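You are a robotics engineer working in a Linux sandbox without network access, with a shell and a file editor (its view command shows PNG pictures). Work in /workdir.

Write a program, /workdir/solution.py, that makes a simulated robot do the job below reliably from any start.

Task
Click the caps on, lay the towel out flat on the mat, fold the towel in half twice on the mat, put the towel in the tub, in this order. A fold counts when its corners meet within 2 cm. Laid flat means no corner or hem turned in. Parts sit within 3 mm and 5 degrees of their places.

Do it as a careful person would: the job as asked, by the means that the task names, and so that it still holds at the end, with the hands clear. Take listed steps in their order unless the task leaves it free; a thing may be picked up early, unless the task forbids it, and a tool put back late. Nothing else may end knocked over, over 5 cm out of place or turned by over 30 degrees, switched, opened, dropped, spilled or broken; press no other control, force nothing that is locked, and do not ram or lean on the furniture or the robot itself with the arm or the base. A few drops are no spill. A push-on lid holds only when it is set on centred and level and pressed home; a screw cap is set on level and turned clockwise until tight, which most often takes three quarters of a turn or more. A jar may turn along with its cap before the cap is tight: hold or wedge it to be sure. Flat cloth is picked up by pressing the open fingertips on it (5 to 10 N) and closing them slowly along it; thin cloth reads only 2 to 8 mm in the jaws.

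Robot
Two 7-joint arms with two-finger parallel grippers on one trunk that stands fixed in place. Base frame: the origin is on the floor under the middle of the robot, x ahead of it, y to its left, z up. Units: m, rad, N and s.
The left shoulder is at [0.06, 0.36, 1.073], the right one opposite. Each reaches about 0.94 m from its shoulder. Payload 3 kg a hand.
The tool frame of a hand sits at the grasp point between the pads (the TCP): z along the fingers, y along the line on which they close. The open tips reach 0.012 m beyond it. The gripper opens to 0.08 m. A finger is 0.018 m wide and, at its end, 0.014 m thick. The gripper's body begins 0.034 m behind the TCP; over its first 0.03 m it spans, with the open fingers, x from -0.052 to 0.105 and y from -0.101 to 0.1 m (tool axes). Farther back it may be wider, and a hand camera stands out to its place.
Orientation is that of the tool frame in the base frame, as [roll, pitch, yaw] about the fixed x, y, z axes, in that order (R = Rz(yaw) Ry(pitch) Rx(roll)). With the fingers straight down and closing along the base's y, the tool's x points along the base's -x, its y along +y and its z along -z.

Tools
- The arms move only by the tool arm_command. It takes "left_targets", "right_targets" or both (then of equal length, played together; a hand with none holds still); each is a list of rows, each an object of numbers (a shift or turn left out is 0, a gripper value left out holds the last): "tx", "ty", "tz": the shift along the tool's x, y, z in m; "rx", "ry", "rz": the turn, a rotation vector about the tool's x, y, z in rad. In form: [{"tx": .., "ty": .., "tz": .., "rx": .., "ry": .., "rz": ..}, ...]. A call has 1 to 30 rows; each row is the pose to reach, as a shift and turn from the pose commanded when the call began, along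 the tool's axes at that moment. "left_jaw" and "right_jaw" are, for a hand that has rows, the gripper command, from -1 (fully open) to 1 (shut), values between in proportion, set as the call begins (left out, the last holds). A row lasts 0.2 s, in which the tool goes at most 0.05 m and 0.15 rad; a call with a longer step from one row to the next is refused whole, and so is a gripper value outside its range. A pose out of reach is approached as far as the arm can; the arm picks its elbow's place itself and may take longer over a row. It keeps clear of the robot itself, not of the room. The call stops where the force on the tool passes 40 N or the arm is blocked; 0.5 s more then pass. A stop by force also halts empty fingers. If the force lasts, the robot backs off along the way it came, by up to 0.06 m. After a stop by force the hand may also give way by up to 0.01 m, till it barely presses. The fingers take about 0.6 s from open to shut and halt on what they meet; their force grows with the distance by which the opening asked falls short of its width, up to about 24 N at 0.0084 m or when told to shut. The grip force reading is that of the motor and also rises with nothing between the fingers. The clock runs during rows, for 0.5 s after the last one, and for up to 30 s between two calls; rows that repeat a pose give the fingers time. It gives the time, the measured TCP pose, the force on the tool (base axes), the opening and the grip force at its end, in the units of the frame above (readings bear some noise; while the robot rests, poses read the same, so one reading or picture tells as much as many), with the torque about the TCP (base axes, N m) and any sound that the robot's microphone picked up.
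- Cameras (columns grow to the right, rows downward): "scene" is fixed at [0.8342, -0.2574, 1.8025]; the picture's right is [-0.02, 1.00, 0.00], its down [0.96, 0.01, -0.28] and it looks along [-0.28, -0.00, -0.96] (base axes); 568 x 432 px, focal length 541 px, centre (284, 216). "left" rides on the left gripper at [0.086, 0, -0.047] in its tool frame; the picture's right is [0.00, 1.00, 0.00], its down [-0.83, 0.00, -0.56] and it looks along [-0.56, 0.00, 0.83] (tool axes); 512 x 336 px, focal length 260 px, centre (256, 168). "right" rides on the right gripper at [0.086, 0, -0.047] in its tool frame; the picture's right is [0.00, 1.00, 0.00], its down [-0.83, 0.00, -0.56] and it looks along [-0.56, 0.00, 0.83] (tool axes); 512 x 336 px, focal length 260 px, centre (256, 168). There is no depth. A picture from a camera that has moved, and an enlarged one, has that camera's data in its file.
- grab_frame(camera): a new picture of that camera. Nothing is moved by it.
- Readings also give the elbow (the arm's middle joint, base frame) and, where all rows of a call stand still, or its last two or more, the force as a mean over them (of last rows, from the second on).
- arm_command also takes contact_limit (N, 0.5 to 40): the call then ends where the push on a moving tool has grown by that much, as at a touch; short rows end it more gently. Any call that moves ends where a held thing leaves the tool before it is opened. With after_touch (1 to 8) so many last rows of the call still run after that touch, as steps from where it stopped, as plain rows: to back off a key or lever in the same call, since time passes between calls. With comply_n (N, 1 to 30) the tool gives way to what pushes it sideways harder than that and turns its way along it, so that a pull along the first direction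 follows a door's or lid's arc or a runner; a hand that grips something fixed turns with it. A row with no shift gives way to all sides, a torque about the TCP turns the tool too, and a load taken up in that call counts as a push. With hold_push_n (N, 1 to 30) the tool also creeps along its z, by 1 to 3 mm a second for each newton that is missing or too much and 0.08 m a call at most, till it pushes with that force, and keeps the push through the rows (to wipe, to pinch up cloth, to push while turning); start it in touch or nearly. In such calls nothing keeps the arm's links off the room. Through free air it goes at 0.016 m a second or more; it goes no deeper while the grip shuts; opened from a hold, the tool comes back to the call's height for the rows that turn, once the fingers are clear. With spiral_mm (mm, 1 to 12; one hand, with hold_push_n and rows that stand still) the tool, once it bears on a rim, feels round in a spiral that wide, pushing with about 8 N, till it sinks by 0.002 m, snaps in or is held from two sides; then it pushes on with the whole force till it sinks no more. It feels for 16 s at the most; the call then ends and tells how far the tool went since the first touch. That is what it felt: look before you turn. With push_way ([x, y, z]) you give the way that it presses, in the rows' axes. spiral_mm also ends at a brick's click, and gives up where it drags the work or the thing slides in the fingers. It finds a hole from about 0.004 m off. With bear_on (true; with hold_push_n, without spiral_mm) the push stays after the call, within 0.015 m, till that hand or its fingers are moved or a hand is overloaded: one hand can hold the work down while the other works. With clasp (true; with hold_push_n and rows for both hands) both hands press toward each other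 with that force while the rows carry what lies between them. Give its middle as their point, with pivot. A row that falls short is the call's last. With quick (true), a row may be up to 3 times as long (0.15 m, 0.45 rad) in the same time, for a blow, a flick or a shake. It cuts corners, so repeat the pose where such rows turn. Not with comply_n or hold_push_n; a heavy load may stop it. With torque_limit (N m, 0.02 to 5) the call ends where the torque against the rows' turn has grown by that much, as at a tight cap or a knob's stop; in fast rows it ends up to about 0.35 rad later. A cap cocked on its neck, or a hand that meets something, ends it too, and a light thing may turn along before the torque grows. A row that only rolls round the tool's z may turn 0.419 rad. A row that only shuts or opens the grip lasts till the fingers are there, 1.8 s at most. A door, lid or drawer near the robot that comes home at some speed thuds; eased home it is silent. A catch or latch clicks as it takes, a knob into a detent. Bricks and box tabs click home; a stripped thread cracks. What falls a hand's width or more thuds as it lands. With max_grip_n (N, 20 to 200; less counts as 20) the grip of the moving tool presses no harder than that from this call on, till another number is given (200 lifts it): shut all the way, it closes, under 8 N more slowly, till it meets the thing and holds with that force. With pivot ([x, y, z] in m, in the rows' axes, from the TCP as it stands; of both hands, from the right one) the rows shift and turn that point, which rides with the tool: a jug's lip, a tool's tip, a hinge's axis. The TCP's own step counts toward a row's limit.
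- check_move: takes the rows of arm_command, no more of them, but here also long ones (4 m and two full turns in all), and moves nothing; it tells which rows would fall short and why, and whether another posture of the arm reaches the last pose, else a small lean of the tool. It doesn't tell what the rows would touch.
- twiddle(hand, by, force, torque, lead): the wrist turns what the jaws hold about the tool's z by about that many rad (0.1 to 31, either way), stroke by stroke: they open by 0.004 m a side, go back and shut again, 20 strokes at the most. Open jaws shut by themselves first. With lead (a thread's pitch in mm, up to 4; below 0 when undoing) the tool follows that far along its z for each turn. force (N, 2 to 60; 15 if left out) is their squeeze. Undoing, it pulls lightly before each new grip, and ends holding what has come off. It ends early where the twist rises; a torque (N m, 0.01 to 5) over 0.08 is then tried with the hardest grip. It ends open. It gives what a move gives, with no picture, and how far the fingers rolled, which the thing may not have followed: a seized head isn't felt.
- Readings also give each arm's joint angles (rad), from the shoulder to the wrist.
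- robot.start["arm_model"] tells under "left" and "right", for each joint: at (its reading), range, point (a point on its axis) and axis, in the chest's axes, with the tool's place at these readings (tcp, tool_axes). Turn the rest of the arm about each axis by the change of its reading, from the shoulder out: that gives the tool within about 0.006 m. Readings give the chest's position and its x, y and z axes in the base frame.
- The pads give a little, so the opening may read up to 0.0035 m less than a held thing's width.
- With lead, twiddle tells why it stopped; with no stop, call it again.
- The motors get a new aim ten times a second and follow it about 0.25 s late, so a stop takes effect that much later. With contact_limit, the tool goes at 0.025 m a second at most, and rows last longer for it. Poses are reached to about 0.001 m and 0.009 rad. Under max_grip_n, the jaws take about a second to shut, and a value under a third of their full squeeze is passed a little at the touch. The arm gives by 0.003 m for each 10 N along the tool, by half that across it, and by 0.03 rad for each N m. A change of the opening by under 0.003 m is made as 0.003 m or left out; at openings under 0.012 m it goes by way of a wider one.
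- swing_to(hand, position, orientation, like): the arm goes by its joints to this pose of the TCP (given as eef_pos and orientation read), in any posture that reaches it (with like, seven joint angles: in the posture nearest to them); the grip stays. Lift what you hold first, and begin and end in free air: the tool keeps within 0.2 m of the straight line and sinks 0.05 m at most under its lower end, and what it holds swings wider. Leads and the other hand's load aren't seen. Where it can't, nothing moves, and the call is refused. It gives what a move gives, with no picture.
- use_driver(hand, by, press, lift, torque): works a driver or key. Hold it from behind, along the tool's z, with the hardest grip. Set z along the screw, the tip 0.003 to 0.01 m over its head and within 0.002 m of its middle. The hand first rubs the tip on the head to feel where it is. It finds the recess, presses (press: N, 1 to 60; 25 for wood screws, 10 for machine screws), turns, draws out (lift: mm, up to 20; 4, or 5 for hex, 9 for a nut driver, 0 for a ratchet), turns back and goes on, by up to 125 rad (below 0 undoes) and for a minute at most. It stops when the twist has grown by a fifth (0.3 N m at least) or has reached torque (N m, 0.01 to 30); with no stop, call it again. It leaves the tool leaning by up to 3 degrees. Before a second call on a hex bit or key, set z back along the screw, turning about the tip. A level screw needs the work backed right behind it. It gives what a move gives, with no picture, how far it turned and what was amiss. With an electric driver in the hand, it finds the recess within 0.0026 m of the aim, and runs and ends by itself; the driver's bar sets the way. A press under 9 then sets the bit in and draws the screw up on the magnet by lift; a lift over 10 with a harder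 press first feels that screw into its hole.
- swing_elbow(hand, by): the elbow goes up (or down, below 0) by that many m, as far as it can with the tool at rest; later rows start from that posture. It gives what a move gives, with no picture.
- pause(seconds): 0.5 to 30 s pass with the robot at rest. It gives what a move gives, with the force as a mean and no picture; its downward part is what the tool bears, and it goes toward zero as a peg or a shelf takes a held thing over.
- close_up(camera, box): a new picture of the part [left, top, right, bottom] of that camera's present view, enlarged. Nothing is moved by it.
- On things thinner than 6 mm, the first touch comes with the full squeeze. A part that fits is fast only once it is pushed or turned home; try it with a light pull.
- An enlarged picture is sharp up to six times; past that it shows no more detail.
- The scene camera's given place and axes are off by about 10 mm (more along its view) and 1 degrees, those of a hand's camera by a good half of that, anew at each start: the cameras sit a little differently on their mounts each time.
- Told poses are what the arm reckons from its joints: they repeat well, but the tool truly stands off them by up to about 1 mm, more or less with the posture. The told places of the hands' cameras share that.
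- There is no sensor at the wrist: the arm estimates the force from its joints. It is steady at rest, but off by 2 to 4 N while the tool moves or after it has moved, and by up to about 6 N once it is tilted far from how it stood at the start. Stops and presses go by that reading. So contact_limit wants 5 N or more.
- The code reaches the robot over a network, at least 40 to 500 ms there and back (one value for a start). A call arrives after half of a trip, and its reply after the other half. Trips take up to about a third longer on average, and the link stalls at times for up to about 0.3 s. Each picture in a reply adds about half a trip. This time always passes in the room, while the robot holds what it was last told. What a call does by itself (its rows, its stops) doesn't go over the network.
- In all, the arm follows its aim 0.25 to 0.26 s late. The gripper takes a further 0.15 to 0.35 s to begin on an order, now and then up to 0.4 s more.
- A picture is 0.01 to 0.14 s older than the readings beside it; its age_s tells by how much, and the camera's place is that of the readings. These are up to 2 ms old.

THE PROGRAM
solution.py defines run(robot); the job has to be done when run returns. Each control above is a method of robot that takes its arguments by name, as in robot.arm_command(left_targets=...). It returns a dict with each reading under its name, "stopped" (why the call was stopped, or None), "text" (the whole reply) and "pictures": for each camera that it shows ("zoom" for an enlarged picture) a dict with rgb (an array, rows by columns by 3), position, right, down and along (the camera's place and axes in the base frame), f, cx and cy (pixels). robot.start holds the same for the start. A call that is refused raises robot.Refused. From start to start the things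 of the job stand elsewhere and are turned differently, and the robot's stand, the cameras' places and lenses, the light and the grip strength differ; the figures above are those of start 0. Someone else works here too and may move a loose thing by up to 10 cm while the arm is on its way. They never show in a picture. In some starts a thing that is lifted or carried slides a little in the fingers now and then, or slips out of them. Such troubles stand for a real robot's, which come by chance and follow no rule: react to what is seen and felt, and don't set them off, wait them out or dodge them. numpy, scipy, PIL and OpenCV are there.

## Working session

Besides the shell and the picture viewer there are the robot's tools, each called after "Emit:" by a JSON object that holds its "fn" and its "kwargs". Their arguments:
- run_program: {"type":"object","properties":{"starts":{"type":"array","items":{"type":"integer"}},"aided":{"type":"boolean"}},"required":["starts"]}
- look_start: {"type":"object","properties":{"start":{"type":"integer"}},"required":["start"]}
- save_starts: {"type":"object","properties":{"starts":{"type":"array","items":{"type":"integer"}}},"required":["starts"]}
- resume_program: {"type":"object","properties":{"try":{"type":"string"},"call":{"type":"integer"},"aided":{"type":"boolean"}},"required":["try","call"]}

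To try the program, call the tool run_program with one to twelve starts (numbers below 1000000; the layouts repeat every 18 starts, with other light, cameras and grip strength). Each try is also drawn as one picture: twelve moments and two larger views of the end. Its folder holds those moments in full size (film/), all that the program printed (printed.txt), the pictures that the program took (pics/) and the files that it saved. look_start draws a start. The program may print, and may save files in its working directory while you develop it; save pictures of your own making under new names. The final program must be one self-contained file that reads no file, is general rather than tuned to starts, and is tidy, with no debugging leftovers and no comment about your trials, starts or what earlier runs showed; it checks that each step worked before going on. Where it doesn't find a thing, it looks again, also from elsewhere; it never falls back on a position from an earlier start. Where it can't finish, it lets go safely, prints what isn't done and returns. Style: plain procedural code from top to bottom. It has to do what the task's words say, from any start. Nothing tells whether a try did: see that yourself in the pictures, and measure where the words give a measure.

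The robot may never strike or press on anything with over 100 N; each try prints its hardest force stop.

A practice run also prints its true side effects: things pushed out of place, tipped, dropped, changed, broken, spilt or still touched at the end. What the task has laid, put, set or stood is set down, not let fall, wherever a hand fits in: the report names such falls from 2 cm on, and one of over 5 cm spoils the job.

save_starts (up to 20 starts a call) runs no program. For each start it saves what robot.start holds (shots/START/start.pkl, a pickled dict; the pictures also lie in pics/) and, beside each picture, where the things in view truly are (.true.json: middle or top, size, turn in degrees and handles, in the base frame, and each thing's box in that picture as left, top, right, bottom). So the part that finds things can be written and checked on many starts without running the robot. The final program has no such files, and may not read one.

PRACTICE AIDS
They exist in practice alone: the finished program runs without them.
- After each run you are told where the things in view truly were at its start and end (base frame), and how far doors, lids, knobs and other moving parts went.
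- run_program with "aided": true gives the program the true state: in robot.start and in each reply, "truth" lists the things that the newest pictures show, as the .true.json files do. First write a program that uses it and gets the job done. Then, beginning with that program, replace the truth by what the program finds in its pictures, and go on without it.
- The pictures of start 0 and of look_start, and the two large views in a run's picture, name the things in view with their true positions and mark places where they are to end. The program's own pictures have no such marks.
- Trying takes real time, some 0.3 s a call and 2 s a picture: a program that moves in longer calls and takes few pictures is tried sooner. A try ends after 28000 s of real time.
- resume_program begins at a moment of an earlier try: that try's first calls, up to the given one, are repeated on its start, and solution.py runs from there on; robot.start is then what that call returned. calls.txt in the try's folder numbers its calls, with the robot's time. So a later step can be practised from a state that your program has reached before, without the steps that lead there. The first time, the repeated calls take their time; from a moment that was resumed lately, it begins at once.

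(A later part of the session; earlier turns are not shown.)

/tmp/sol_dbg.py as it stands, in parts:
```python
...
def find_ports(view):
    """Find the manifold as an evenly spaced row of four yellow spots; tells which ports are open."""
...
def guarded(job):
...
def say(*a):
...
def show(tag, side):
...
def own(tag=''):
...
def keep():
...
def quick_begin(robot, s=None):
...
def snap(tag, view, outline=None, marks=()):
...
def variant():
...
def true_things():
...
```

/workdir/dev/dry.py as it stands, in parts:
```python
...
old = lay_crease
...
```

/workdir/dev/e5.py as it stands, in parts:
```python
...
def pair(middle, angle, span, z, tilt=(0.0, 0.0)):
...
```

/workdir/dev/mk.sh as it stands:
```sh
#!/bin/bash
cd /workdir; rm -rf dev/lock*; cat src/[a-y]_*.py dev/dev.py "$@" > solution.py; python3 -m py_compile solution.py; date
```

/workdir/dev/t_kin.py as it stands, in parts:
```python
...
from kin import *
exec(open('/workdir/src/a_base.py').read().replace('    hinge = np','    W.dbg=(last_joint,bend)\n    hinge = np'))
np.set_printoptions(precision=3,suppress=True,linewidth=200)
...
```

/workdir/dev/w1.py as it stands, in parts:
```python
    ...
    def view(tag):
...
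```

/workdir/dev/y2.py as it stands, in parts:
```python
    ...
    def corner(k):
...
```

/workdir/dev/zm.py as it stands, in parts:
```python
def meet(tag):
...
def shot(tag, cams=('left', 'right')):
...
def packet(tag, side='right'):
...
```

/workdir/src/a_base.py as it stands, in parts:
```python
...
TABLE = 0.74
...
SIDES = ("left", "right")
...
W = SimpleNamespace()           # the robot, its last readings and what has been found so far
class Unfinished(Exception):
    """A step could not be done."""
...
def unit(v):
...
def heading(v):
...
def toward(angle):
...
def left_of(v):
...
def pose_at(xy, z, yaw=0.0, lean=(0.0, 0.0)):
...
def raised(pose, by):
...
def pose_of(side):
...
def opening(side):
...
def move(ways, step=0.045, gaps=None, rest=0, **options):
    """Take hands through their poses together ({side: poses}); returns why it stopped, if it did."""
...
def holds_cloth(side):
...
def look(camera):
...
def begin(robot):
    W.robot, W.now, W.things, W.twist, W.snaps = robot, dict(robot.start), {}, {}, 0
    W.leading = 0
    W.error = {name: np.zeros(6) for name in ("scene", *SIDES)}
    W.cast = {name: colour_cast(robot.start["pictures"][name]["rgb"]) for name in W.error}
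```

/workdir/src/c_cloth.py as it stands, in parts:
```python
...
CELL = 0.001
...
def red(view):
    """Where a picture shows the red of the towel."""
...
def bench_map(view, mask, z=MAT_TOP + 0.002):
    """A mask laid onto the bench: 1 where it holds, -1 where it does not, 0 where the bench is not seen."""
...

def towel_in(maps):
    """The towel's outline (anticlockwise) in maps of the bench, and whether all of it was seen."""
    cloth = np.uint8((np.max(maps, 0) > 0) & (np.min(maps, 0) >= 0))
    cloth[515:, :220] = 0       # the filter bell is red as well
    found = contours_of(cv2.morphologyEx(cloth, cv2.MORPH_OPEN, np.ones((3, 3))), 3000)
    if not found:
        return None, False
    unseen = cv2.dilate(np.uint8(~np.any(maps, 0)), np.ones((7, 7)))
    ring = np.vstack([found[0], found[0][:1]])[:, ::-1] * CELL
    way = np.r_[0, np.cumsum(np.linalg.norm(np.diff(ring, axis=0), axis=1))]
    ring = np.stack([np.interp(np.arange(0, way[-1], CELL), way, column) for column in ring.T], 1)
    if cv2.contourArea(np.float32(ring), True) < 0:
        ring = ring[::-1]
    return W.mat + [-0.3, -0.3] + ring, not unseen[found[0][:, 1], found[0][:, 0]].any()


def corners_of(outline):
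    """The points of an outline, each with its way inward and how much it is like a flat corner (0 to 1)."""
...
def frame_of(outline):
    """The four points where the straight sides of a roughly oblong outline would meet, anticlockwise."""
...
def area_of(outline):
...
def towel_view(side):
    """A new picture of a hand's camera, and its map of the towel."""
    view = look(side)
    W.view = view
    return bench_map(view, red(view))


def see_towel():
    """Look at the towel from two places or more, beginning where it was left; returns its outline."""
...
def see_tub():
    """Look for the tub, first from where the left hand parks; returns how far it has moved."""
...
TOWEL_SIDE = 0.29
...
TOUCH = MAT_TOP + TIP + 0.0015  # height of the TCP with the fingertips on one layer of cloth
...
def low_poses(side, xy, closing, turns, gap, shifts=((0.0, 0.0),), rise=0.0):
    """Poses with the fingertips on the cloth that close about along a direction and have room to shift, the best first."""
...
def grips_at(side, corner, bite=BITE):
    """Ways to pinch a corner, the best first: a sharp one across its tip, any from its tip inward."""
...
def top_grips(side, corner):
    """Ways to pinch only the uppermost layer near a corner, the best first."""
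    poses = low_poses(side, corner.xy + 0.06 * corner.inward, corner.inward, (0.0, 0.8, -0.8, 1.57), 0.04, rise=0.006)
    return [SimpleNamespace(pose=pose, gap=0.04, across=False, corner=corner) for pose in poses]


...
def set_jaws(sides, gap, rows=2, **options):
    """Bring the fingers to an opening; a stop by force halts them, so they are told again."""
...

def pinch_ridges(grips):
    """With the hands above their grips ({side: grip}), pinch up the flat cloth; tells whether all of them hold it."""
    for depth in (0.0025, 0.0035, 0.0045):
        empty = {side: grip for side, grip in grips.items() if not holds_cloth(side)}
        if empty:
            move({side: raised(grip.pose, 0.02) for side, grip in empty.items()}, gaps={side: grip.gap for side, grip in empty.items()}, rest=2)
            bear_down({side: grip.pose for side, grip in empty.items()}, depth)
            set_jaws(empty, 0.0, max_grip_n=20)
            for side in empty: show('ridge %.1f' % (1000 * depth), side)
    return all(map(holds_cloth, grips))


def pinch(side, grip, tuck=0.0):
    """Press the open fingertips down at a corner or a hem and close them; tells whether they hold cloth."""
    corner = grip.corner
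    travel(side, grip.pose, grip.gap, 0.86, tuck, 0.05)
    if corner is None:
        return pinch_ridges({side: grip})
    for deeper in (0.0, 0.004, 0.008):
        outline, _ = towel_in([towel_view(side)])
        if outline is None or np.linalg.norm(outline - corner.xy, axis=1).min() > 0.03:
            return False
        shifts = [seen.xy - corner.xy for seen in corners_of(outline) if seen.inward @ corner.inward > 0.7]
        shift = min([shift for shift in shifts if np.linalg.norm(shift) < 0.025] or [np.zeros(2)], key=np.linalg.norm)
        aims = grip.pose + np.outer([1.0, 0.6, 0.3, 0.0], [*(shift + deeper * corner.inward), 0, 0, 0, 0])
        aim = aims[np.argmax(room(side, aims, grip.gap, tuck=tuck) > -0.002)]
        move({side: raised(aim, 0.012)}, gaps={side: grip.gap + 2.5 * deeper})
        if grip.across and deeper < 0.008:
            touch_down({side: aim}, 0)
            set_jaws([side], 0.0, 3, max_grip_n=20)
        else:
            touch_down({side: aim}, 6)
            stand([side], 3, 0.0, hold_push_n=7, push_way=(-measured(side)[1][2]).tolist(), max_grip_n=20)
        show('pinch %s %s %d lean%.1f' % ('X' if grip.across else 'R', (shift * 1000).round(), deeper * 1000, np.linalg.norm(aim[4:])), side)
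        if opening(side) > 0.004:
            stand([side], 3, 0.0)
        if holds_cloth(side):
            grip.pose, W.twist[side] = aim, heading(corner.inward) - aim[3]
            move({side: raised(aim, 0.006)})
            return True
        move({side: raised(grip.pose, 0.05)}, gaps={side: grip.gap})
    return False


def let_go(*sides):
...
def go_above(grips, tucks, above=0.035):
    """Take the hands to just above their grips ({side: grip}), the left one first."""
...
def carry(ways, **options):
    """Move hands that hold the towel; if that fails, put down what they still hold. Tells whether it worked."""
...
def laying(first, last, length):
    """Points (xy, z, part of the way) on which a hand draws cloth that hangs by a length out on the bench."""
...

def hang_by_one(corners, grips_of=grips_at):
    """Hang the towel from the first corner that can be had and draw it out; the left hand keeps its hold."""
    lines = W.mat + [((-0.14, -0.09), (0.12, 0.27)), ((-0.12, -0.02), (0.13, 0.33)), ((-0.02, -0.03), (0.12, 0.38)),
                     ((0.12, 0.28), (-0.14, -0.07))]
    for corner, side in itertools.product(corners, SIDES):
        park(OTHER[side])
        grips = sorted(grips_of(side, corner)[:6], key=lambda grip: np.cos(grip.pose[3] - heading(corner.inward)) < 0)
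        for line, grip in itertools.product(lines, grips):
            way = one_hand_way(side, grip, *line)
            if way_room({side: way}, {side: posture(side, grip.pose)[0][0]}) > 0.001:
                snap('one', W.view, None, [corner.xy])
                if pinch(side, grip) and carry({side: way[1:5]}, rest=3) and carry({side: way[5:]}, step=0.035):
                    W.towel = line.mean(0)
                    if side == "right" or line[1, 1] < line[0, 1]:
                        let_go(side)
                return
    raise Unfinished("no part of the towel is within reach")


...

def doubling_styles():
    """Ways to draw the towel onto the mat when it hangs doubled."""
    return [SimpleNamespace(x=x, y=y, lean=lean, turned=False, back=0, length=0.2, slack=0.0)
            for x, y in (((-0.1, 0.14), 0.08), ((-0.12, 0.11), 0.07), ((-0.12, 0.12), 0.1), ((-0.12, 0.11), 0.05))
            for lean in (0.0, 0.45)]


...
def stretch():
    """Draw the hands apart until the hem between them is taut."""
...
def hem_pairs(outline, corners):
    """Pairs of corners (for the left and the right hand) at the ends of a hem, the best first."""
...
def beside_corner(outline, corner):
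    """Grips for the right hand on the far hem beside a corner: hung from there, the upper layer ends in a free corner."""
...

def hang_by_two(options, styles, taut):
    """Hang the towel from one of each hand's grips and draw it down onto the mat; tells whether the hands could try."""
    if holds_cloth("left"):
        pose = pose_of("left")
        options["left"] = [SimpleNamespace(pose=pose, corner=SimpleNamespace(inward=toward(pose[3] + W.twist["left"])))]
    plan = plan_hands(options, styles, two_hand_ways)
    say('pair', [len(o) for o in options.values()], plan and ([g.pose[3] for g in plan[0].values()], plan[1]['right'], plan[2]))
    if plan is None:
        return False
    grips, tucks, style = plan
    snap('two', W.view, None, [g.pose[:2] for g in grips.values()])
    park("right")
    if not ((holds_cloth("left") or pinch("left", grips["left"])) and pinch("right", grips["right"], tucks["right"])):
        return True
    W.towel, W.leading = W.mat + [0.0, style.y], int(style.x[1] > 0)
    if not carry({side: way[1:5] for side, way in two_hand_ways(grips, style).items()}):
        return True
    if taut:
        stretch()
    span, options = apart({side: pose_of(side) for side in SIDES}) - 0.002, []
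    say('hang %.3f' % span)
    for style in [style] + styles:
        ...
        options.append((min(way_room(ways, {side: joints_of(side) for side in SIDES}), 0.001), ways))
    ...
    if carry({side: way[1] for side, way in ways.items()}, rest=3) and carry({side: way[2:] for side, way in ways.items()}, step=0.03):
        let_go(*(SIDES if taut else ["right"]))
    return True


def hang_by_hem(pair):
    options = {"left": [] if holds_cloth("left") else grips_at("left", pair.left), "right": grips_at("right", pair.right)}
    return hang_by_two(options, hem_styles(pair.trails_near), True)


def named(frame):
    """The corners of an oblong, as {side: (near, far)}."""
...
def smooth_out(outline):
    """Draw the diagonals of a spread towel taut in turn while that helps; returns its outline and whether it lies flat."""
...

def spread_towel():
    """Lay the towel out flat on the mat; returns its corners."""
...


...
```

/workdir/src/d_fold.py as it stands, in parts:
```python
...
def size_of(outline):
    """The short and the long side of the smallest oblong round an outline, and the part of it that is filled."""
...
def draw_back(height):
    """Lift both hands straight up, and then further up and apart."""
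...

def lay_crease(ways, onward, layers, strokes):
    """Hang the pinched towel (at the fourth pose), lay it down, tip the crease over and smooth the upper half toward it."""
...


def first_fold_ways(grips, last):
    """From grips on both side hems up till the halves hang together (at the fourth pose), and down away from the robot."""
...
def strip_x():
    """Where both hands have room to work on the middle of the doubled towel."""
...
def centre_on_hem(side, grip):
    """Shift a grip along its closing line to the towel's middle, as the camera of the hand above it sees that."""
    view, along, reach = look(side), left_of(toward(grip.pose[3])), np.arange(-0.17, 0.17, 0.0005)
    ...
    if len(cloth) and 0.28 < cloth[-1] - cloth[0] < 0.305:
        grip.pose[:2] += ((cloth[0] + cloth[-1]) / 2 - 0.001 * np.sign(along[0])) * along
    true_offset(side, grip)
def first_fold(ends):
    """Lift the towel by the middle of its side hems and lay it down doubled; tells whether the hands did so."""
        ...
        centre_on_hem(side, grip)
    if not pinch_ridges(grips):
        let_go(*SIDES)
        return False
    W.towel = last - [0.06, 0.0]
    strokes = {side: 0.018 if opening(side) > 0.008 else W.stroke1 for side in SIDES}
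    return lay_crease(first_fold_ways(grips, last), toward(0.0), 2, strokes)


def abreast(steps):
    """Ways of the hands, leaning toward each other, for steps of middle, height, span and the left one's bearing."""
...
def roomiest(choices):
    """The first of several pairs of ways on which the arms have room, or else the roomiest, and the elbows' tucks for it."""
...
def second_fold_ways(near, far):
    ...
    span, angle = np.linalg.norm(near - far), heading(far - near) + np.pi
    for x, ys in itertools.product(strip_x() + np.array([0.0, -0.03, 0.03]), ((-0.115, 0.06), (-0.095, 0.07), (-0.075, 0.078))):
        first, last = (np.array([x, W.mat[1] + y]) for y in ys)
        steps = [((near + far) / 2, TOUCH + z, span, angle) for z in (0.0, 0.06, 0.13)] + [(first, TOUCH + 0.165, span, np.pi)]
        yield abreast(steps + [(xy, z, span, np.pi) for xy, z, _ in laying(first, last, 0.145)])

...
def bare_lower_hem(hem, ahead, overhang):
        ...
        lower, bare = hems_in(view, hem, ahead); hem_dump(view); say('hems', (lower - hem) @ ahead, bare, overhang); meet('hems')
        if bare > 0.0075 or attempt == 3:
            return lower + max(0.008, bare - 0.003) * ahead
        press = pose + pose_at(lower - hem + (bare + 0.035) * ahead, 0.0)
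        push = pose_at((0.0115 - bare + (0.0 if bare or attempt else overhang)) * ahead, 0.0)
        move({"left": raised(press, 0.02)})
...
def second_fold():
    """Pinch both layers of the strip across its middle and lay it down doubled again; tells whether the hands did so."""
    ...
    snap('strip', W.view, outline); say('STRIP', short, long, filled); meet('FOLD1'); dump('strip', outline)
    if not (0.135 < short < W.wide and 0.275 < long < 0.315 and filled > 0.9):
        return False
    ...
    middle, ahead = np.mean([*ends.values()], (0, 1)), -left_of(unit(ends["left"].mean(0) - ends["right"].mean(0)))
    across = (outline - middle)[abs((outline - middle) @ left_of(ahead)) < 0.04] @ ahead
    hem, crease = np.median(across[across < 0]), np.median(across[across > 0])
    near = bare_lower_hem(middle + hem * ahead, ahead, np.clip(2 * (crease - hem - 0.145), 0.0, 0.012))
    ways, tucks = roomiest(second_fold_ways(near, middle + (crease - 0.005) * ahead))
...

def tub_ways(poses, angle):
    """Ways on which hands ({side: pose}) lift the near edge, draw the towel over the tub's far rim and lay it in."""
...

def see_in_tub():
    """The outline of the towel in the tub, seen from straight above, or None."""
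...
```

View /workdir/pics/m.png

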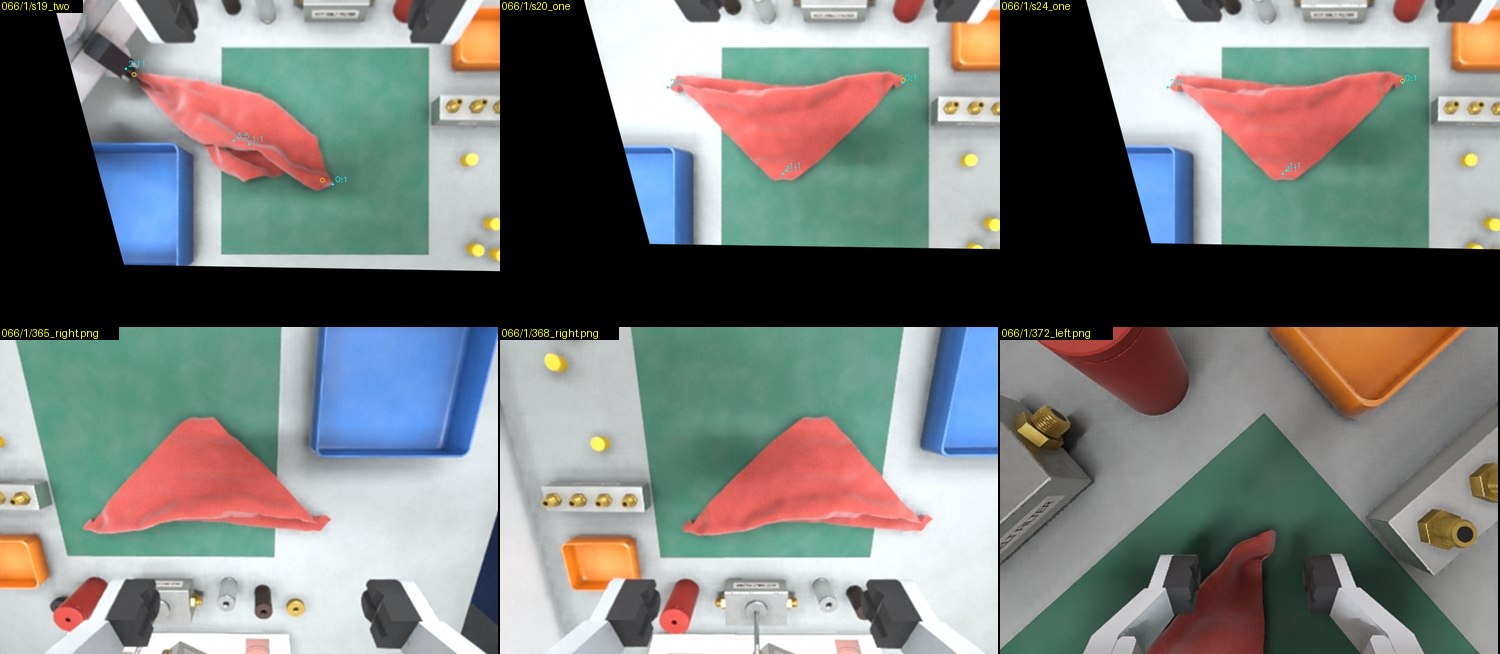

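```bash
cd /workdir; cat src/b_caps.py; python3 - <<'E'
import json,numpy as np
L=[json.loads(l) for l in open('runs/066_start5/log.jsonl')]
p=None
for l in L:
    for t in l['r'].get('truth',[]):
        if t['name']=='glue manifold':
            c=np.r_[t['centre'][:2],t['yaw']]
            if p is None or abs(c-p)[:2].max()>0.002: print(l['n'],l['call'],l['r'].get('t'),c,l['r'].get('right_eef_pos'),l['r'].get('left_eef_pos'))
            p=c
E
```

```text
# ---------------------------------------------------------------- finding caps and ports

CAP_RADIUS = 0.010
CAP_HEIGHT = 0.017
PORT_TOP = 0.7875
CAP_HOLD = 0.757                # height of the TCP at a cap on the table
CAP_SEATED = 0.7925             # and with that cap home on its port
LEANS = (0.0, 0.2, -0.2, 0.35, -0.35, 0.5)
PORT_PLACES = 0.038 * np.array([-1.5, -0.5, 0.5, 1.5])
MANIFOLD = np.array([[-0.075, 0.075, -0.02, 0.02, 0.77],
                     *([place - 0.01, place + 0.01, -0.01, 0.01, 0.793] for place in PORT_PLACES)])


def yellow(view):
    """Where a picture shows the yellow of the caps or the brass of the ports."""
    r, g, b = channels(view)
    return (np.minimum(r, g) - b > 0.22 * np.maximum(r, g) + 4) & (g > 0.68 * r) & (g < 1.1 * r)


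def disc_mean(image, radius, inner=0.0):
    """The mean of an image over a disc or ring (in cells) round each point."""
    span = np.arange(-int(radius), int(radius) + 1)
    distance = np.hypot(*np.meshgrid(span, span))
    kernel = np.float32((distance <= radius) & (distance >= inner))
    return cv2.filter2D(np.float32(image), -1, kernel / kernel.sum(), borderType=cv2.BORDER_CONSTANT)


def cylinder_mask(view, xy, low, high, radius):
    """The pixels that an upright cylinder covers."""
    rim = xy + radius * toward(np.linspace(0, 2 * np.pi, 16, endpoint=False)).T
    pixels = project(view, np.vstack([np.c_[rim, [z] * 16] for z in (low, high)]))
    mask = np.zeros(view.rgb.shape[:2], np.uint8)
    return cv2.fillConvexPoly(mask, cv2.convexHull(np.int32(np.clip(pixels, -1e4, 1e4) * 8)), 1, shift=3) > 0


def find_bore(view, near, within=0.004):
    """The middle of an open port's dark bore near a point, or None."""
    cell, half = 0.00025, within + 0.008
    corner = near - half
    r, g, _ = channels(view)
    light = from_above(view, r + g, corner, (2 * half,) * 2, PORT_TOP, cell)
    core, rim = disc_mean(light, 0.002 / cell), disc_mean(light, 0.0062 / cell, 0.0046 / cell)
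    offsets = np.stack(np.indices(light.shape), -1) * cell - half
    darkness = np.where(np.linalg.norm(offsets, axis=-1) < within, core / (rim + 1), 9)
    best = np.unravel_index(darkness.argmin(), light.shape)
    if darkness[best] > 0.6 or core[best] == 0:
        return None
    middle = offsets[best]
    for _ in range(3):
        inside = np.linalg.norm(offsets - middle, axis=-1) < 0.0046
        middle = offsets[inside & (light < 0.7 * core[best] + 0.3 * rim[best])].mean(0)
    return near + middle


def row_of_ports(spots):
    """The places of four evenly spaced ports that lie nearest to four spots."""
    return np.mean(spots, 0) + np.outer(PORT_PLACES, unit(PORT_PLACES @ spots))


def find_ports(view):
    """Find the manifold as an evenly spaced row of four yellow spots; tells which ports are open."""
    cell, corner = 0.001, W.mat + [-0.3, -0.42]
    spots = from_above(view, np.float32(yellow(view)), corner, (0.56, 0.5), PORT_TOP - 0.008, cell)
    score = cv2.GaussianBlur(disc_mean(spots, 9) - disc_mean(spots, 20, 14), (0, 0), 2)
    peaks = corner + cell * np.argwhere((score == cv2.dilate(score, np.ones((21, 21)))) & (score > 0.15))
    best, least = None, 0.006
    for a, b in itertools.combinations(peaks, 2):
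        spots = peaks[np.linalg.norm(row_of_ports([a, a, b, b])[:, None] - peaks, axis=-1).argmin(1)]
        misfit = np.linalg.norm(row_of_ports(spots) - spots, axis=1).max()
        if "manifold" in W.things:
            misfit += min(0.002, 0.1 * np.linalg.norm(spots.mean(0) - W.things["manifold"][0])) - 0.002
        if misfit < least:
            best, least = spots, misfit
    if best is None:
        return None
    bores = [find_bore(view, spot, 0.005) for spot in best]
    places = np.array([spot if bore is None else bore for spot, bore in zip(best, bores)])
    is_open = np.array([bore is not None for bore in bores])
    along = unit(PORT_PLACES @ places)
    middle = np.average(places - np.outer(PORT_PLACES, along), 0, 1 + 4 * is_open)
    W.things["manifold"] = (middle, heading(along), MANIFOLD)
    return is_open


def ports_now():
    middle, yaw, _ = W.things["manifold"]
    return middle + np.outer(PORT_PLACES, toward(yaw))


def find_caps(view, middle, reach, cell):
    """The loose caps within reach of a point: where a cap's foot and its top would both be yellow."""
    mask = yellow(view)
    for port in ports_now():
        mask &= ~cylinder_mask(view, port, 0.768, 0.793, 0.0115)
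    if has_cap():
        tcp = measured("right")[0]
        mask &= ~cylinder_mask(view, tcp[:2], tcp[2] - 0.02, tcp[2] + 0.005, 0.018)
    corner, score = middle - reach - 0.014, 0.0
    for z in (TABLE + 0.001, TABLE + CAP_HEIGHT - 0.002):
        plane = from_above(view, np.float32(mask), corner, (2 * reach + 0.028,) * 2, z, cell)
        score += disc_mean(plane, 0.0095 / cell) - 0.2 * disc_mean(plane, 0.013 / cell, 0.011 / cell)
    places = corner + cell * np.stack(np.indices(score.shape), -1)
    offsets = places - W.mat
    score[(abs(places - middle).max(-1) > reach) | (offsets[..., 0] > 0.2)
          | ((offsets[..., 0] > 0.135) & (abs(offsets[..., 1] + 0.27) < 0.06))] = 0
    caps = []
    while score.max() > 1.4:
        near = np.linalg.norm(places - places[np.unravel_index(score.argmax(), score.shape)], axis=-1)
        caps.append(places[(near < 0.004) & (score > score.max() - 0.03)].mean(0))
        score[near < 0.017] = 0
    return caps


# ---------------------------------------------------------------- capping

def survey():
    """Look over the right part of the bench; returns the open ports and the loose caps."""
    caps, is_open = [], None
    for offset, yaw, distance, slant in (((-0.03, -0.24), 0.0, 0.34, 0.2), ((-0.03, -0.26), -1.4, 0.33, 0.4),
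                                         ((0.0, -0.12), 0.3, 0.4, 0.4)):
        travel("right", looking("right", W.mat + offset, yaw, distance, slant))
        view = look("right")
        if find_ports(view) is None:
            continue
        seen = find_ports(close_look("right", np.c_[ports_now(), [PORT_TOP] * 4], 20))
        is_open = is_open if seen is None else seen
        caps += [xy for xy in find_caps(view, W.mat + [-0.05, -0.12], 0.3, 0.001)
                 if all(np.linalg.norm(xy - cap) > 0.012 for cap in caps)]
        if is_open is not None and len(caps) + has_cap() == is_open.sum():
            break
    if is_open is None:
        raise Unfinished("the manifold was not found")
    return list(ports_now()[is_open]), caps


def has_cap():
    return 0.015 < opening("right") < 0.023


def holding(hold, above=0.0):
    """The pose of the right hand for a hold on a cap: it leans about its closing line."""
    return pose_at(hold.xy - hold.shy * toward(hold.yaw), hold.z + 0.006 * abs(hold.lean) + above,
                   hold.yaw, hold.lean * toward(hold.yaw))


def holds_at(xy, z, others, shy=0.0):
    """For each lean, the roomiest hold on a cap among others; `shy` keeps the pads back from its middle."""
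    post = np.array([[-0.008, 0.008, -0.008, 0.008, TABLE + CAP_HEIGHT if z < 0.77 else 0.793]])
    things = [(other, 0.0, post) for other in others if np.linalg.norm(other - xy) > 0.01]
    if z < 0.77:
        things.append(W.things["manifold"])
    best = []
    for lean in LEANS:
        options = []
        for tuck in (0.0, 0.1, 0.2):
            holds = [SimpleNamespace(xy=xy, z=z, shy=shy, lean=lean, yaw=yaw, tuck=tuck)
                     for yaw in np.arange(-2.9, 3.0, 0.125)]
            for hold, space in zip(holds, room("right", [holding(hold) for hold in holds], 0.034, things, tuck)):
                hold.merit = min(space, 0.012) - 0.0005 * abs(hold.yaw) - 0.004 * abs(lean) - 0.007 * tuck
            options += holds
        best.append(max(options, key=lambda hold: hold.merit))
    return best


def go_over(hold, above, gap=None):
    travel("right", holding(hold), gap, 0.825, hold.tuck, above)


def take_cap(hold):
    """Look at a cap from close by and grip it; tells whether it is in the fingers."""
    go_over(hold, 0.06, 0.034)
    seen = find_caps(close_look("right", [[*hold.xy, 0.75]], 70), hold.xy, 0.005, 0.00025)
    say('seen', [xy - hold.xy for xy in seen])
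    if not seen or abs(seen[0] - hold.xy).max() > 0.0045:
        return False
    hold.xy = seen[0]
    if not move({"right": [holding(hold, 0.04), holding(hold)]}, step=0.005, contact_limit=8):
        stand(["right"], gap=0.0, max_grip_n=200)
    show('took', 'right')
    move({"right": holding(hold, 0.06)}, step=0.025, gaps=None if has_cap() else {"right": 0.034})
    return has_cap()


def let_go_of_cap():
    stand(["right"], gap=0.03)
    move({"right": raised(pose_of("right"), 0.04)})


def set_cap_down(taken, caps):
    """Stand the cap that is in the fingers on a free place of the mat."""
    spots = [W.mat + (x, y) for x in (0.0, -0.08, 0.06) for y in (-0.08, -0.03, 0.02)]
    spot = max(spots, key=lambda xy: min(0.14, *np.linalg.norm(np.array([*caps, *ports_now()]) - xy, axis=1)))
    hold = holds_at(spot, taken.z, caps)[LEANS.index(taken.lean)]
    go_over(hold, 0.02)
    move({"right": holding(hold, -0.003)}, step=0.002, contact_limit=5)
    let_go_of_cap()


def press_down(**options):
    stand(["right"], 10, hold_push_n=26, push_way=(-measured("right")[1][2]).tolist(), **options)
    show('pressed %s %d' % (options, W.snaps), 'right')


def push_cap_on(hold):
    """Find the port's bore from close by, set the held cap on it and press until it snaps."""
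    go_over(hold, 0.033)
    bore = find_bore(close_look("right", [[*hold.xy, PORT_TOP]], 45), hold.xy, 0.008)
    say('bore', None if bore is None else bore - hold.xy)
    if bore is None or not has_cap():
        return
    hold.xy, snaps = bore, W.snaps
    if move({"right": [holding(hold, 0.018), holding(hold, -0.008)]}, step=0.002, contact_limit=7):
        show('touch %d' % W.snaps, 'right')
        if pose_of("right")[2] > holding(hold, 0.006)[2]:
            press_down(spiral_mm=4)
        if W.snaps == snaps and pose_of("right")[2] < holding(hold, 0.006)[2]:
            press_down()
    if W.snaps > snaps:
        let_go_of_cap()
    else:
        move({"right": holding(hold, 0.04)}, step=0.01)


def press_caps_home():
    """Press on every cap with shut fingertips."""
    for port in ports_now():
        hold = max(holds_at(port, 0.805, ports_now()), key=lambda hold: hold.merit)
        go_over(hold, 0.02, 0.0)
        if move({"right": holding(hold, -0.007)}, step=0.002, contact_limit=7):
            press_down()
        move({"right": holding(hold, 0.025)})


def cap_the_ports():
    taken = None
    park("left")
    for _ in range(16):
        ports, caps = survey()
        say('survey', len(ports), np.array(caps).round(3).tolist(), W.snaps, has_cap())
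        if has_cap():
            set_cap_down(taken, caps)
            continue
        if not ports or not caps:
            break
        sets = holds_at(min(ports, key=lambda xy: xy[1]), CAP_SEATED, ports_now())
        enough = min(0.003, max(hold.merit for hold in sets) - 0.002)
        pairs = [pair for cap in caps for pair in zip(holds_at(cap, CAP_HOLD, caps), sets)]
        taken, seat = max(pairs, key=lambda pair: min(pair[0].merit, pair[1].merit) + 0.1 * pair[0].merit)
        hemmed_in = [cap for cap in caps if abs(cap - W.mat).max() > 0.13]
        if not hemmed_in or (taken.merit > 0.002 and seat.merit > enough):
            say('plan', taken, seat)
            if take_cap(taken):
                push_cap_on(seat)
        else:
            taken = max((hold for cap in hemmed_in for shy in (0.0, 0.004)
                         for hold in holds_at(cap, CAP_HOLD + 0.004, caps, shy)), key=lambda hold: hold.merit)
            say('aside', taken)
            if take_cap(taken):
                set_cap_down(taken, caps)
    if ports:
        raise Unfinished(f"{len(ports)} of the ports have no cap")
    if W.snaps < len(PORT_PLACES):
        press_caps_home()
0 start 0.0 [  0.558  -0.52  146.   ] [0.355, -0.5309, 1.0522] [0.5664, -0.0993, 1.0107]
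131 arm_command 233.3 [  0.57   -0.567 146.   ] [0.4944, -0.4316, 0.835] [0.4937, -0.0808, 0.8344]
132 arm_command 234.4 [  0.571  -0.571 146.   ] [0.4945, -0.4311, 0.8348] [0.4937, -0.0804, 0.9005]
```

```bash
cd /workdir; cp src/c_cloth.py dev/c_cloth_v9.py; cp src/d_fold.py dev/d_fold_v5.py; python3 - <<'E'
import re
p='src/c_cloth.py'; s=open(p).read()
def rep(a,b):
    global s
    assert s.count(a)==1,(s.count(a),a)
    s=s.replace(a,b)
rep('''def towel_in(maps):
    """The towel's outline (anticlockwise) in maps of the bench, and whether all of it was seen."""''',
'''def towel_in(maps, near=None):
    """The outline (anticlockwise) of the towel, or of its part near a point, in maps of the bench, and whether all of it was seen."""''')
rep('''np.ones((3, 3))), 3000)
    if not found:
        return None, False
''','''np.ones((3, 3))), 3000 if near is None else 300)
    if not found:
        return None, False
    if near is not None:
        found.sort(key=lambda cells: np.linalg.norm(W.mat - 0.3 + cells[:, ::-1] * CELL - near, axis=1).min())
''')
rep('''        outline, _ = towel_in([towel_view(side)])
        if outline is None or np.linalg''','''        outline, _ = towel_in([towel_view(side)], corner.xy)
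        if outline is None or np.linalg''')
rep('''    view = look(side)
    W.view = view
    return bench_map(view, red(view))
''','''    view = look(side)
    W.view = view
    if side == "right" and view.eye[2] > TABLE + 0.25:
        find_ports(view)
    return bench_map(view, red(view))
''')
rep('''    """A new picture of a hand's camera, and its map of the towel."""''','''    """The map of the towel in a new picture of a hand's camera; a wide view also tells where the manifold is now."""''')
rep('''    poses = low_poses(side, corner.xy + 0.06 * corner.inward, corner.inward, (0.0, 0.8, -0.8, 1.57), 0.04, rise=0.006)
    return [SimpleNamespace(pose=pose, gap=0.04, across=False, corner=corner) for pose in poses]''',
'''    poses = low_poses(side, corner.xy + 0.05 * corner.inward, corner.inward, (0.0, 0.4, -0.4, 0.8, -0.8, 1.57), 0.048, rise=0.004)
    return [SimpleNamespace(pose=pose, gap=0.048, across=False, corner=corner) for pose in poses]''')
rep('''            grip.pose, W.twist[side] = aim, heading(corner.inward) - aim[3]
''','''            grip.pose, W.twist[side] = aim, heading(corner.inward) - aim[3]
            W.at_tip[side] = np.linalg.norm(aim[:2] - corner.xy - shift) < 0.035
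''')
rep('''                snap('one', W.view, None, [corner.xy])
                if pinch(side, grip) and carry({side: way[1:5]}, rest=3) and carry({side: way[5:]}, step=0.035):
''','''                snap('one', W.view, None, [corner.xy])
                if not pinch(side, grip):
                    break
                if carry({side: way[1:5]}, rest=3) and carry({side: way[5:]}, step=0.035):
''')
rep('''    raise Unfinished("no part of the towel is within reach")
''','')
rep('''def doubling_styles():
    """Ways to draw the towel onto the mat when it hangs doubled."""
    return [SimpleNamespace(x=x, y=y, lean=lean, turned=False, back=0, length=0.2, slack=0.0)''',
'''def doubling_styles(length):
    """Ways to draw the towel onto the mat when it hangs doubled, by some length."""
    return [SimpleNamespace(x=x, y=y, lean=lean, turned=False, back=0, length=length, slack=0.0)''')
rep('''def hang_by_two(options, styles, taut):
    """Hang the towel from one of each hand's grips and draw it down onto the mat; tells whether the hands could try."""''',
'''def hang_by_two(options, styles, by_hem):
    """Hang the towel from one of each hand's grips and draw it down onto the mat; tells whether the hands could try.

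    Unless it hangs by a hem, the left hand keeps its hold.
    """''')
rep('''    if taut:
        stretch()''','''    if by_hem and all(W.at_tip.values()):
        stretch()''')
rep('''let_go(*(SIDES if taut else ["right"]))''','''let_go(*(SIDES if by_hem else ["right"]))''')
rep('''def hang_by_hem(pair):
    options = {"left": [] if holds_cloth("left") else grips_at("left", pair.left), "right": grips_at("right", pair.right)}
''','''def hang_by_hem(pair, grips_of):
    options = {"left": [] if holds_cloth("left") else grips_at("left", pair.left), "right": grips_of("right", pair.right)}
''')
i=s.index('def spread_towel():')
s=s[:i]+'''def spread_towel(last):
    """Lay the towel out flat on the mat; returns its corners.

    Hung by one corner and drawn out, it ends in the opposite one. Hung from there too and laid down doubled, it shows
    a third corner, and so it can be hung by a hem. `last` names the way in which it was last hung.
    """
    strays = holds = 0
    while W.now["t"] < W.patience:
        outline = see_towel()
        holds = holds + 1 if holds_cloth("left") else 0
        if not holds:
            outline, flat = smooth_out(outline)
            if flat:
                own('FLAT')
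                return named(frame_of(outline))
        corners, held = corners_of(outline), pose_of("left")[:2]
        tail = max(corners, key=lambda corner: np.linalg.norm(corner.xy - held))
        diagonal = np.linalg.norm(tail.xy - held) > 0.335
        if holds: say('tail', np.linalg.norm(tail.xy - held), tail.square, area_of(outline) / TOWEL_SIDE ** 2)
        hemmed = area_of(outline) > 0.62 * TOWEL_SIDE ** 2 or (holds and last != "one")
        if holds > 4:
            let_go("left")
        elif hemmed and any(hang_by_hem(pair, top_grips if last == "tips" else grips_at) for pair in hem_pairs(outline, corners)[:3]):
            last = last if holds_cloth("left") else "hem"
        elif not holds:
            start = W.mat + [0.12, 0.3] if last in ("one", "tips") else W.towel
            corners.sort(key=lambda corner: 0.2 * abs(corner.angle - 1.57) - corner.square - 4 * np.linalg.norm(corner.xy - start))
            hang_by_one(corners, top_grips if strays % 3 == 2 else grips_at)
            last = "one"
        elif diagonal and tail.square > 0.1 and hang_by_two({"right": beside_corner(outline, tail)}, doubling_styles(0.2), False):
            last = "aslant"
        elif last == "one" and hang_by_two({"right": grips_at("right", tail)}, doubling_styles(0.235), False):
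            last, strays = "tips", strays + (not diagonal)
            if not diagonal:
                let_go("left")
        else:
            snap('letgo', W.view, outline)
            let_go("left")
        say('did', last)
    raise Unfinished("the towel does not lie flat")


def shake_out():
    """Undo folds: hang the towel from its uppermost layer, near the corner where the hems lie."""
    outline = see_towel()
    if area_of(outline) < 0.62 * TOWEL_SIDE ** 2:
        hang_by_one(sorted(corners_of(outline), key=lambda corner: corner.xy.sum()), top_grips)
'''
rep('def hang_by_one(corners, grips_of=grips_at):','def hang_by_one(corners, grips_of):')
rep('''def pinch_ridges(grips):
    """With the hands above their grips ({side: grip}), pinch up the flat cloth; tells whether all of them hold it."""
    for depth in (0.0025, 0.0035, 0.0045):''','''def pinch_ridges(grips, least=0.0025):
    """With the hands above their grips ({side: grip}), pinch up the flat cloth; tells whether all of them hold it."""
    for depth in (least, 0.0035, 0.0045):''')
open(p,'w').write(s)

p='src/a_base.py'; s=open(p).read()
rep('''    W.leading = 0
''','''    W.leading, W.at_tip = 0, {}
''')
open(p,'w').write(s)

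p='src/d_fold.py'; s=open(p).read()
i=s.index('def lay_crease('); j=s.index('def first_fold_ways')
s=s[:i]+'''def lay_doubled(ways):
    """Hang the towel by its crease (at the fourth pose), lay it down and open the fingers; tells whether that worked."""
    if not (carry({side: way[1:4] for side, way in ways.items()}, step=0.025, rest=2) and not meet('hung')
            and carry({side: way[4:] for side, way in ways.items()}, step=0.02)):
        return False
    meet('laid')
    set_jaws(SIDES, 0.03, max_grip_n=200)
    return True


'''+s[j:]
rep('''((cloth[0] + cloth[-1]) / 2 - 0.001 * np.sign(along[0])) * along''','''(cloth[0] + cloth[-1]) / 4 * along''')
rep('''"""Shift a grip along its closing line to the towel's middle, as the camera of the hand above it sees that."""''','''"""Shift a grip along its closing line, half way to the towel's middle as the camera of the hand above it sees that."""''')
rep('''    strokes = {side: 0.018 if opening(side) > 0.008 else W.stroke1 for side in SIDES}
    return lay_crease(first_fold_ways(grips, last), toward(0.0), 2, strokes)
''','''    if not lay_doubled(first_fold_ways(grips, last)):
        return False
    move({side: pose_of(side) + pose_at((0.035, 0.0), 0.0) for side in SIDES}, step=0.015)      # tips the crease over
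    draw_back(0.04)
    return True
''')
rep('''    for x, ys in itertools.product(strip_x() + np.array([0.0, -0.03, 0.03]), ((-0.115, 0.06), (-0.095, 0.07), (-0.075, 0.078))):
        first, last = (np.array([x, W.mat[1] + y]) for y in ys)
        steps = [((near + far) / 2, TOUCH + z, span, angle) for z in (0.0, 0.06, 0.13)] + [(first, TOUCH + 0.165, span, np.pi)]
        yield abreast(steps + [(xy, z, span, np.pi) for xy, z, _ in laying(first, last, 0.145)])''',
'''    middle = (near + far) / 2
    for x, back, end in itertools.product(strip_x() + np.array([0.0, -0.03, 0.03]), (0.125, 0.1, 0.075), (0.1, 0.078)):
        first, last = np.array([x, middle[1] - back]), np.array([x, W.mat[1] + end])
        steps = [(middle, TOUCH + z, span, angle) for z in (0.0, 0.06, 0.13)] + [(first, TOUCH + 0.155, span, np.pi)]
        yield abreast(steps + [(xy, z, span, np.pi) for xy, z, _ in laying(first, last, 0.133)])''')
rep('''        if bare > 0.0075 or attempt == 3:
            return lower + max(0.008, bare - 0.003) * ahead
        press = pose + pose_at(lower - hem + (bare + 0.035) * ahead, 0.0)
        push = pose_at((0.0115 - bare + (0.0 if bare or attempt else overhang)) * ahead, 0.0)''',
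'''        if bare > 0.006 or attempt == 3:
            return lower + max(0.007, bare - 0.0035) * ahead
        press = pose + pose_at(lower - hem + (bare + W.pull) * ahead, 0.0)
        push = pose_at((0.0095 - bare + (0.0 if bare or attempt else overhang)) * ahead, 0.0)''')
rep('''    if not (0.135 < short < W.wide and 0.275 < long < 0.315 and filled > 0.9):''','''    if not (0.135 < short < 0.159 and 0.275 < long < 0.315 and filled > 0.92):''')
rep('''    across = (outline - middle)[abs''','''    middle -= W.e * left_of(ahead)      # the half that will lie below goes round the outside of the bend
    across = (outline - middle)[abs''')
rep('''np.clip(2 * (crease - hem - 0.145), 0.0, 0.012))''','''np.clip(2 * (crease - hem - 0.148), 0.0, 0.012))''')
rep('''    if not pinch_ridges(grips):
        let_go(*SIDES)
        return False
    W.towel = (ways["left"][-1, :2] + ways["right"][-1, :2]) / 2 - [0.0, 0.06]
    return lay_crease(ways, toward(np.pi / 2), 4, dict.fromkeys(SIDES, W.stroke2))
''','''    if not pinch_ridges(grips, W.depth):
        let_go(*SIDES)
        return False
    W.towel = (ways["left"][-1, :2] + ways["right"][-1, :2]) / 2 - [0.0, 0.06]
    if not lay_doubled(ways):
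        return False
    say('release', *[pose_of(side)[:2] - W.mat for side in SIDES])
    draw_back(0.04); shot('fin')
    return True
''')
i=s.index('def tub_ways('); j=s.index('def see_in_tub')
s=s[:i]+'''def tub_ways(near, far):
    """Ways from grips on the standing crease up beside the tub (to the fourth pose), and over its rim down into it."""
    tub, yaw, _ = W.things["tub"]
    span, angle, onward = np.linalg.norm(near - far), heading(far - near) + np.pi, toward(yaw + np.pi / 2)
    steps = [((near + far) / 2, TOUCH + z, span, angle) for z in (0.007, 0.08, 0.19)]
    return abreast(steps + [(tub + y * onward, TOUCH + z, span, np.pi + yaw) for y, z in W.tubway])


def put_in_tub(outline):
    """Take the folded towel by its last crease, which still stands up, and lay it into the tub; tells whether the hands did so."""
    near, far = named(frame_of(outline))["left"]
    ahead = unit(far - near)
    see_tub()
    ways, tucks = roomiest(tub_ways(near + inset * ahead - 0.005 * left_of(ahead), far - inset * ahead - 0.005 * left_of(ahead))
                           for inset in (0.014, 0.01))
    say('regrip', *[way[0, :2] - W.mat for way in ways.values()])
    go_above({side: SimpleNamespace(pose=way[0], gap=0.044) for side, way in ways.items()}, tucks, 0.045)
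    move({side: way[0] for side, way in ways.items()}, step=0.01)
    set_jaws(SIDES, 0.0, max_grip_n=20); show('fin', 'left'); show('fin', 'right'); meet('fin')
    if not all(map(holds_cloth, SIDES)):
        let_go(*SIDES)
        return False
    if not lay_doubled(ways):
        return False
    W.towel = W.things["tub"][0]
    if W.tip:
        ends, onward = {side: way[-1] for side, way in ways.items()}, left_of(toward(W.things["tub"][1]))
        move({side: raised(end, 0.035) for side, end in ends.items()}, step=0.02)
        move({side: end + pose_at(-0.024 * onward, 0.035) for side, end in ends.items()}, gaps=dict.fromkeys(SIDES, 0.0), rest=3)
        move({side: end + [pose_at(-0.024 * onward, 0.002), pose_at(0.008 * onward, 0.002)] for side, end in ends.items()}, step=0.015)
    draw_back(0.07)
    return True


'''+s[j:]
open(p,'w').write(s)
E
cat > dev/w4.py <<'E'
def job():
    see_tub(); last = None
    while True:
        ends = spread_towel(last); keep()
        if first_fold(ends) and second_fold():
            outline = packet('FOLD2'); keep()
            if size_of(outline)[1] < 0.18 and put_in_tub(outline):
                packet('TUB', 'left')
            else: say('FAILED')
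        else: say('FAILED')
        if W.now['t'] > 430: return
        shake_out(); last = 'one'
TUBWAYS = [((-0.13, 0.19), (-0.13, 0.15), (-0.04, 0.135), (0.01, 0.09), (0.04, 0.04), (0.055, 0.012)),
           ((-0.13, 0.19), (-0.13, 0.16), (-0.03, 0.15), (0.02, 0.10), (0.045, 0.04), (0.055, 0.012)),
           ((-0.065, 0.2), (-0.065, 0.14), (-0.02, 0.10), (0.015, 0.055), (0.045, 0.02), (0.055, 0.012))]
def params(v):
    W.v = v; W.patience = 520; W.e = 0.003; W.depth = 0.002
    W.pull = (0.035, 0.095)[v % 2]; W.tubway = TUBWAYS[v % 3]; W.tip = v // 2 % 2
def run(robot):
    v = variant()
    quick_begin(robot); true_things()
    W.towel = W.mat + [0.12, 0.33]; params(v)
    say('v', v, W.pull, v % 3, W.tip)
    guarded(job)
E
cat dev/dry.py; grep -n "def \|class " dev/fake.py; bash dev/mk.sh dev/zm.py dev/w4.py
```

```text
import os, sys, shutil, time
sys.path.insert(0, '/workdir/dev'); from fake import *
shutil.rmtree('/tmp/dry', ignore_errors=True); os.makedirs('/tmp/dry'); os.chdir('/tmp/dry')
exec(open('/workdir/solution.py').read())
s = int(sys.argv[1]); R = Fake(globals(), s); quick_begin(R, s); true_things(); params(int(sys.argv[2])); W.towel = W.mat.copy(); W.patience = 1e9
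t0 = time.time()
see_tub()
R.poly = box(-0.16, 0.133, -0.147, 0.147); ends = spread_towel()
old = lay_crease
def lay_crease(ways, onward, *a):
    ok = old(ways, onward, *a); c = (ways['left'][-1][:2] + ways['right'][-1][:2]) / 2 - W.mat
    R.poly = (box(-0.12, 0.03, -0.147, 0.147) if onward[0] > 0.5 else box(-0.075, 0.075, -0.12, 0.03)) + c; return ok
print(first_fold(ends), second_fold())
outline = packet('FOLD2'); print(put_in_tub(outline)); R.poly = box(-0.175, -0.025, 0.25, 0.4); packet('TUB', 'left'); shake_out()
R.poly = np.array([[-0.14, -0.05], [0.0, -0.02], [0.12, 0.27], [-0.11, 0.1]]); o = see_towel(); print(len(beside_corner(o, min(corners_of(o), key=lambda c: c.xy.sum()))))
print(open('notes.txt').read(), time.time() - t0)
4:class Fake:
5:    class Refused(Exception): pass
6:    def __init__(self, G, s):
9:    def pose(self, side): return np.array(self.now[side + '_eef_pos']), Rot.from_euler('xyz', self.now[side + '_orientation']).as_matrix()
10:    def put(self, side, p, R, like=None):
16:    def reply(self, dt, **kw):
18:    def arm_command(self, **kw):
33:    def swing_to(self, hand, position, orientation, like):
35:    def picture(self, camera, box=None):
50:    def grab_frame(self, camera): return self.reply(0.4, pictures={camera: self.picture(camera)})
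51:    def close_up(self, camera, box): return self.reply(0.4, pictures={'zoom': self.picture(camera, np.array(box).tolist())})
52:def box(x0, x1, y0, y1): return np.array([[x0, y0], [x1, y0], [x1, y1], [x0, y1]])
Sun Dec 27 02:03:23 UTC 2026
```

```bash
cd /workdir; python3 - <<'E'
s=open('dev/dry.py').read()
s=s.replace("ends = spread_towel()","ends = spread_towel(None)")
s=s.replace('''old = lay_crease
def lay_crease(ways, onward, *a):
    ok = old(ways, onward, *a); c''','''old = lay_doubled; N = [0]
def lay_doubled(ways):
    ok = old(ways); N[0] += 1; c''').replace("if onward[0] > 0.5 else box(-0.075, 0.075, -0.12, 0.03)","if N[0] == 1 else box(-0.075, 0.075, -0.12, 0.005)")
open('dev/dry.py','w').write(s)
E
for a in "0 2" "4 3" "10 1" "2 0" "15 2" "17 2"; do echo "#### $a"; python3 dev/dry.py $a 2>&1 | grep -i "error\|room\|line \|True\|False\|regrip\|release\|tight\|ODD" | grep -v "unseen\|true " | cut -c1-150; done; rm -rf dev/lock*
```

```text
#### 0 2
True True
True
[81 125s] room 2 0.006689
[93 145s] release [-0.135  0.1  ] [-0.025  0.1  ]
[110 165s] NO ROOM -7.581e-05
[110 165s] regrip [-0.145  0.099] [-0.016  0.099]
#### 4 3
True True
True
[78 120s] room 1 0.003215
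[90 141s] release [-0.086  0.1  ] [0.025 0.1  ]
[107 161s] NO ROOM -7.61e-05
[107 161s] regrip [-0.095  0.099] [0.033 0.099]
#### 10 1
True True
True
[84 129s] room 2 0.01031
[96 149s] release [-0.135  0.1  ] [-0.025  0.1  ]
[113 170s] NO ROOM -0.0003293
[113 170s] regrip [-0.144  0.099] [-0.016  0.099]
#### 2 0
True True
True
[90 137s] room 1 0.002952
[102 157s] release [-0.135  0.1  ] [-0.025  0.1  ]
[122 182s] NO ROOM -7.56e-05
[122 182s] regrip [-0.144  0.099] [-0.017  0.099]
#### 15 2
True True
True
[78 121s] room 1 0.012
[90 140s] release [-0.135  0.1  ] [-0.025  0.1  ]
[107 161s] NO ROOM -7.607e-05
[107 161s] regrip [-0.141  0.099] [-0.021  0.099]
#### 17 2
True True
True
[87 133s] NO ROOM -0.00472
[99 153s] release [-0.165  0.1  ] [-0.055  0.1  ]
[116 173s] NO ROOM -0.0002077
[116 173s] regrip [-0.174  0.099] [-0.046  0.099]
```

```bash
cd /workdir; sed -i 's/(0.125, 0.1, 0.075), (0.1, 0.078)):/(0.125, 0.1, 0.075), (0.1, 0.078, 0.056)):/' src/d_fold.py; sed -i 's/(0.055, 0.012)/(0.05, 0.012)/g; s/(0.045, 0.04)/(0.042, 0.04)/; s/(0.045, 0.02)/(0.04, 0.02)/' dev/w4.py; bash dev/mk.sh dev/zm.py dev/w4.py; for a in "0 2" "4 3" "1 1" "7 0" "17 2" "9 2"; do echo "#### $a"; python3 dev/dry.py $a 2>&1 | grep -i "error\|room\|line \|release\|tight\|ODD" | grep -v "unseen\|true " | cut -c1-150; done; rm -rf dev/lock*
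```

```text
#### 0 2
[81 125s] room 2 0.006689
[93 145s] release [-0.135  0.1  ] [-0.025  0.1  ]
[110 165s] room 8 0.004063
#### 4 3
[78 120s] room 1 0.003215
[90 141s] release [-0.086  0.1  ] [0.025 0.1  ]
[107 161s] room 3 0.004465
#### 1 1
[84 129s] room 1 0.003498
[96 149s] release [-0.134  0.1  ] [-0.025  0.1  ]
[113 169s] room 1 0.004317
#### 7 0
[81 125s] NO ROOM -0.0009544
[93 145s] release [-0.135  0.1  ] [-0.025  0.1  ]
[110 165s] NO ROOM 0.001993
#### 17 2
[87 133s] NO ROOM -0.00472
[99 153s] release [-0.165  0.1  ] [-0.055  0.1  ]
[116 173s] NO ROOM -0.001116
#### 9 2
[87 133s] room 1 0.004383
[99 153s] release [-0.135  0.1  ] [-0.025  0.1  ]
[116 173s] room 1 0.004261
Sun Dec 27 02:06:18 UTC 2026
```

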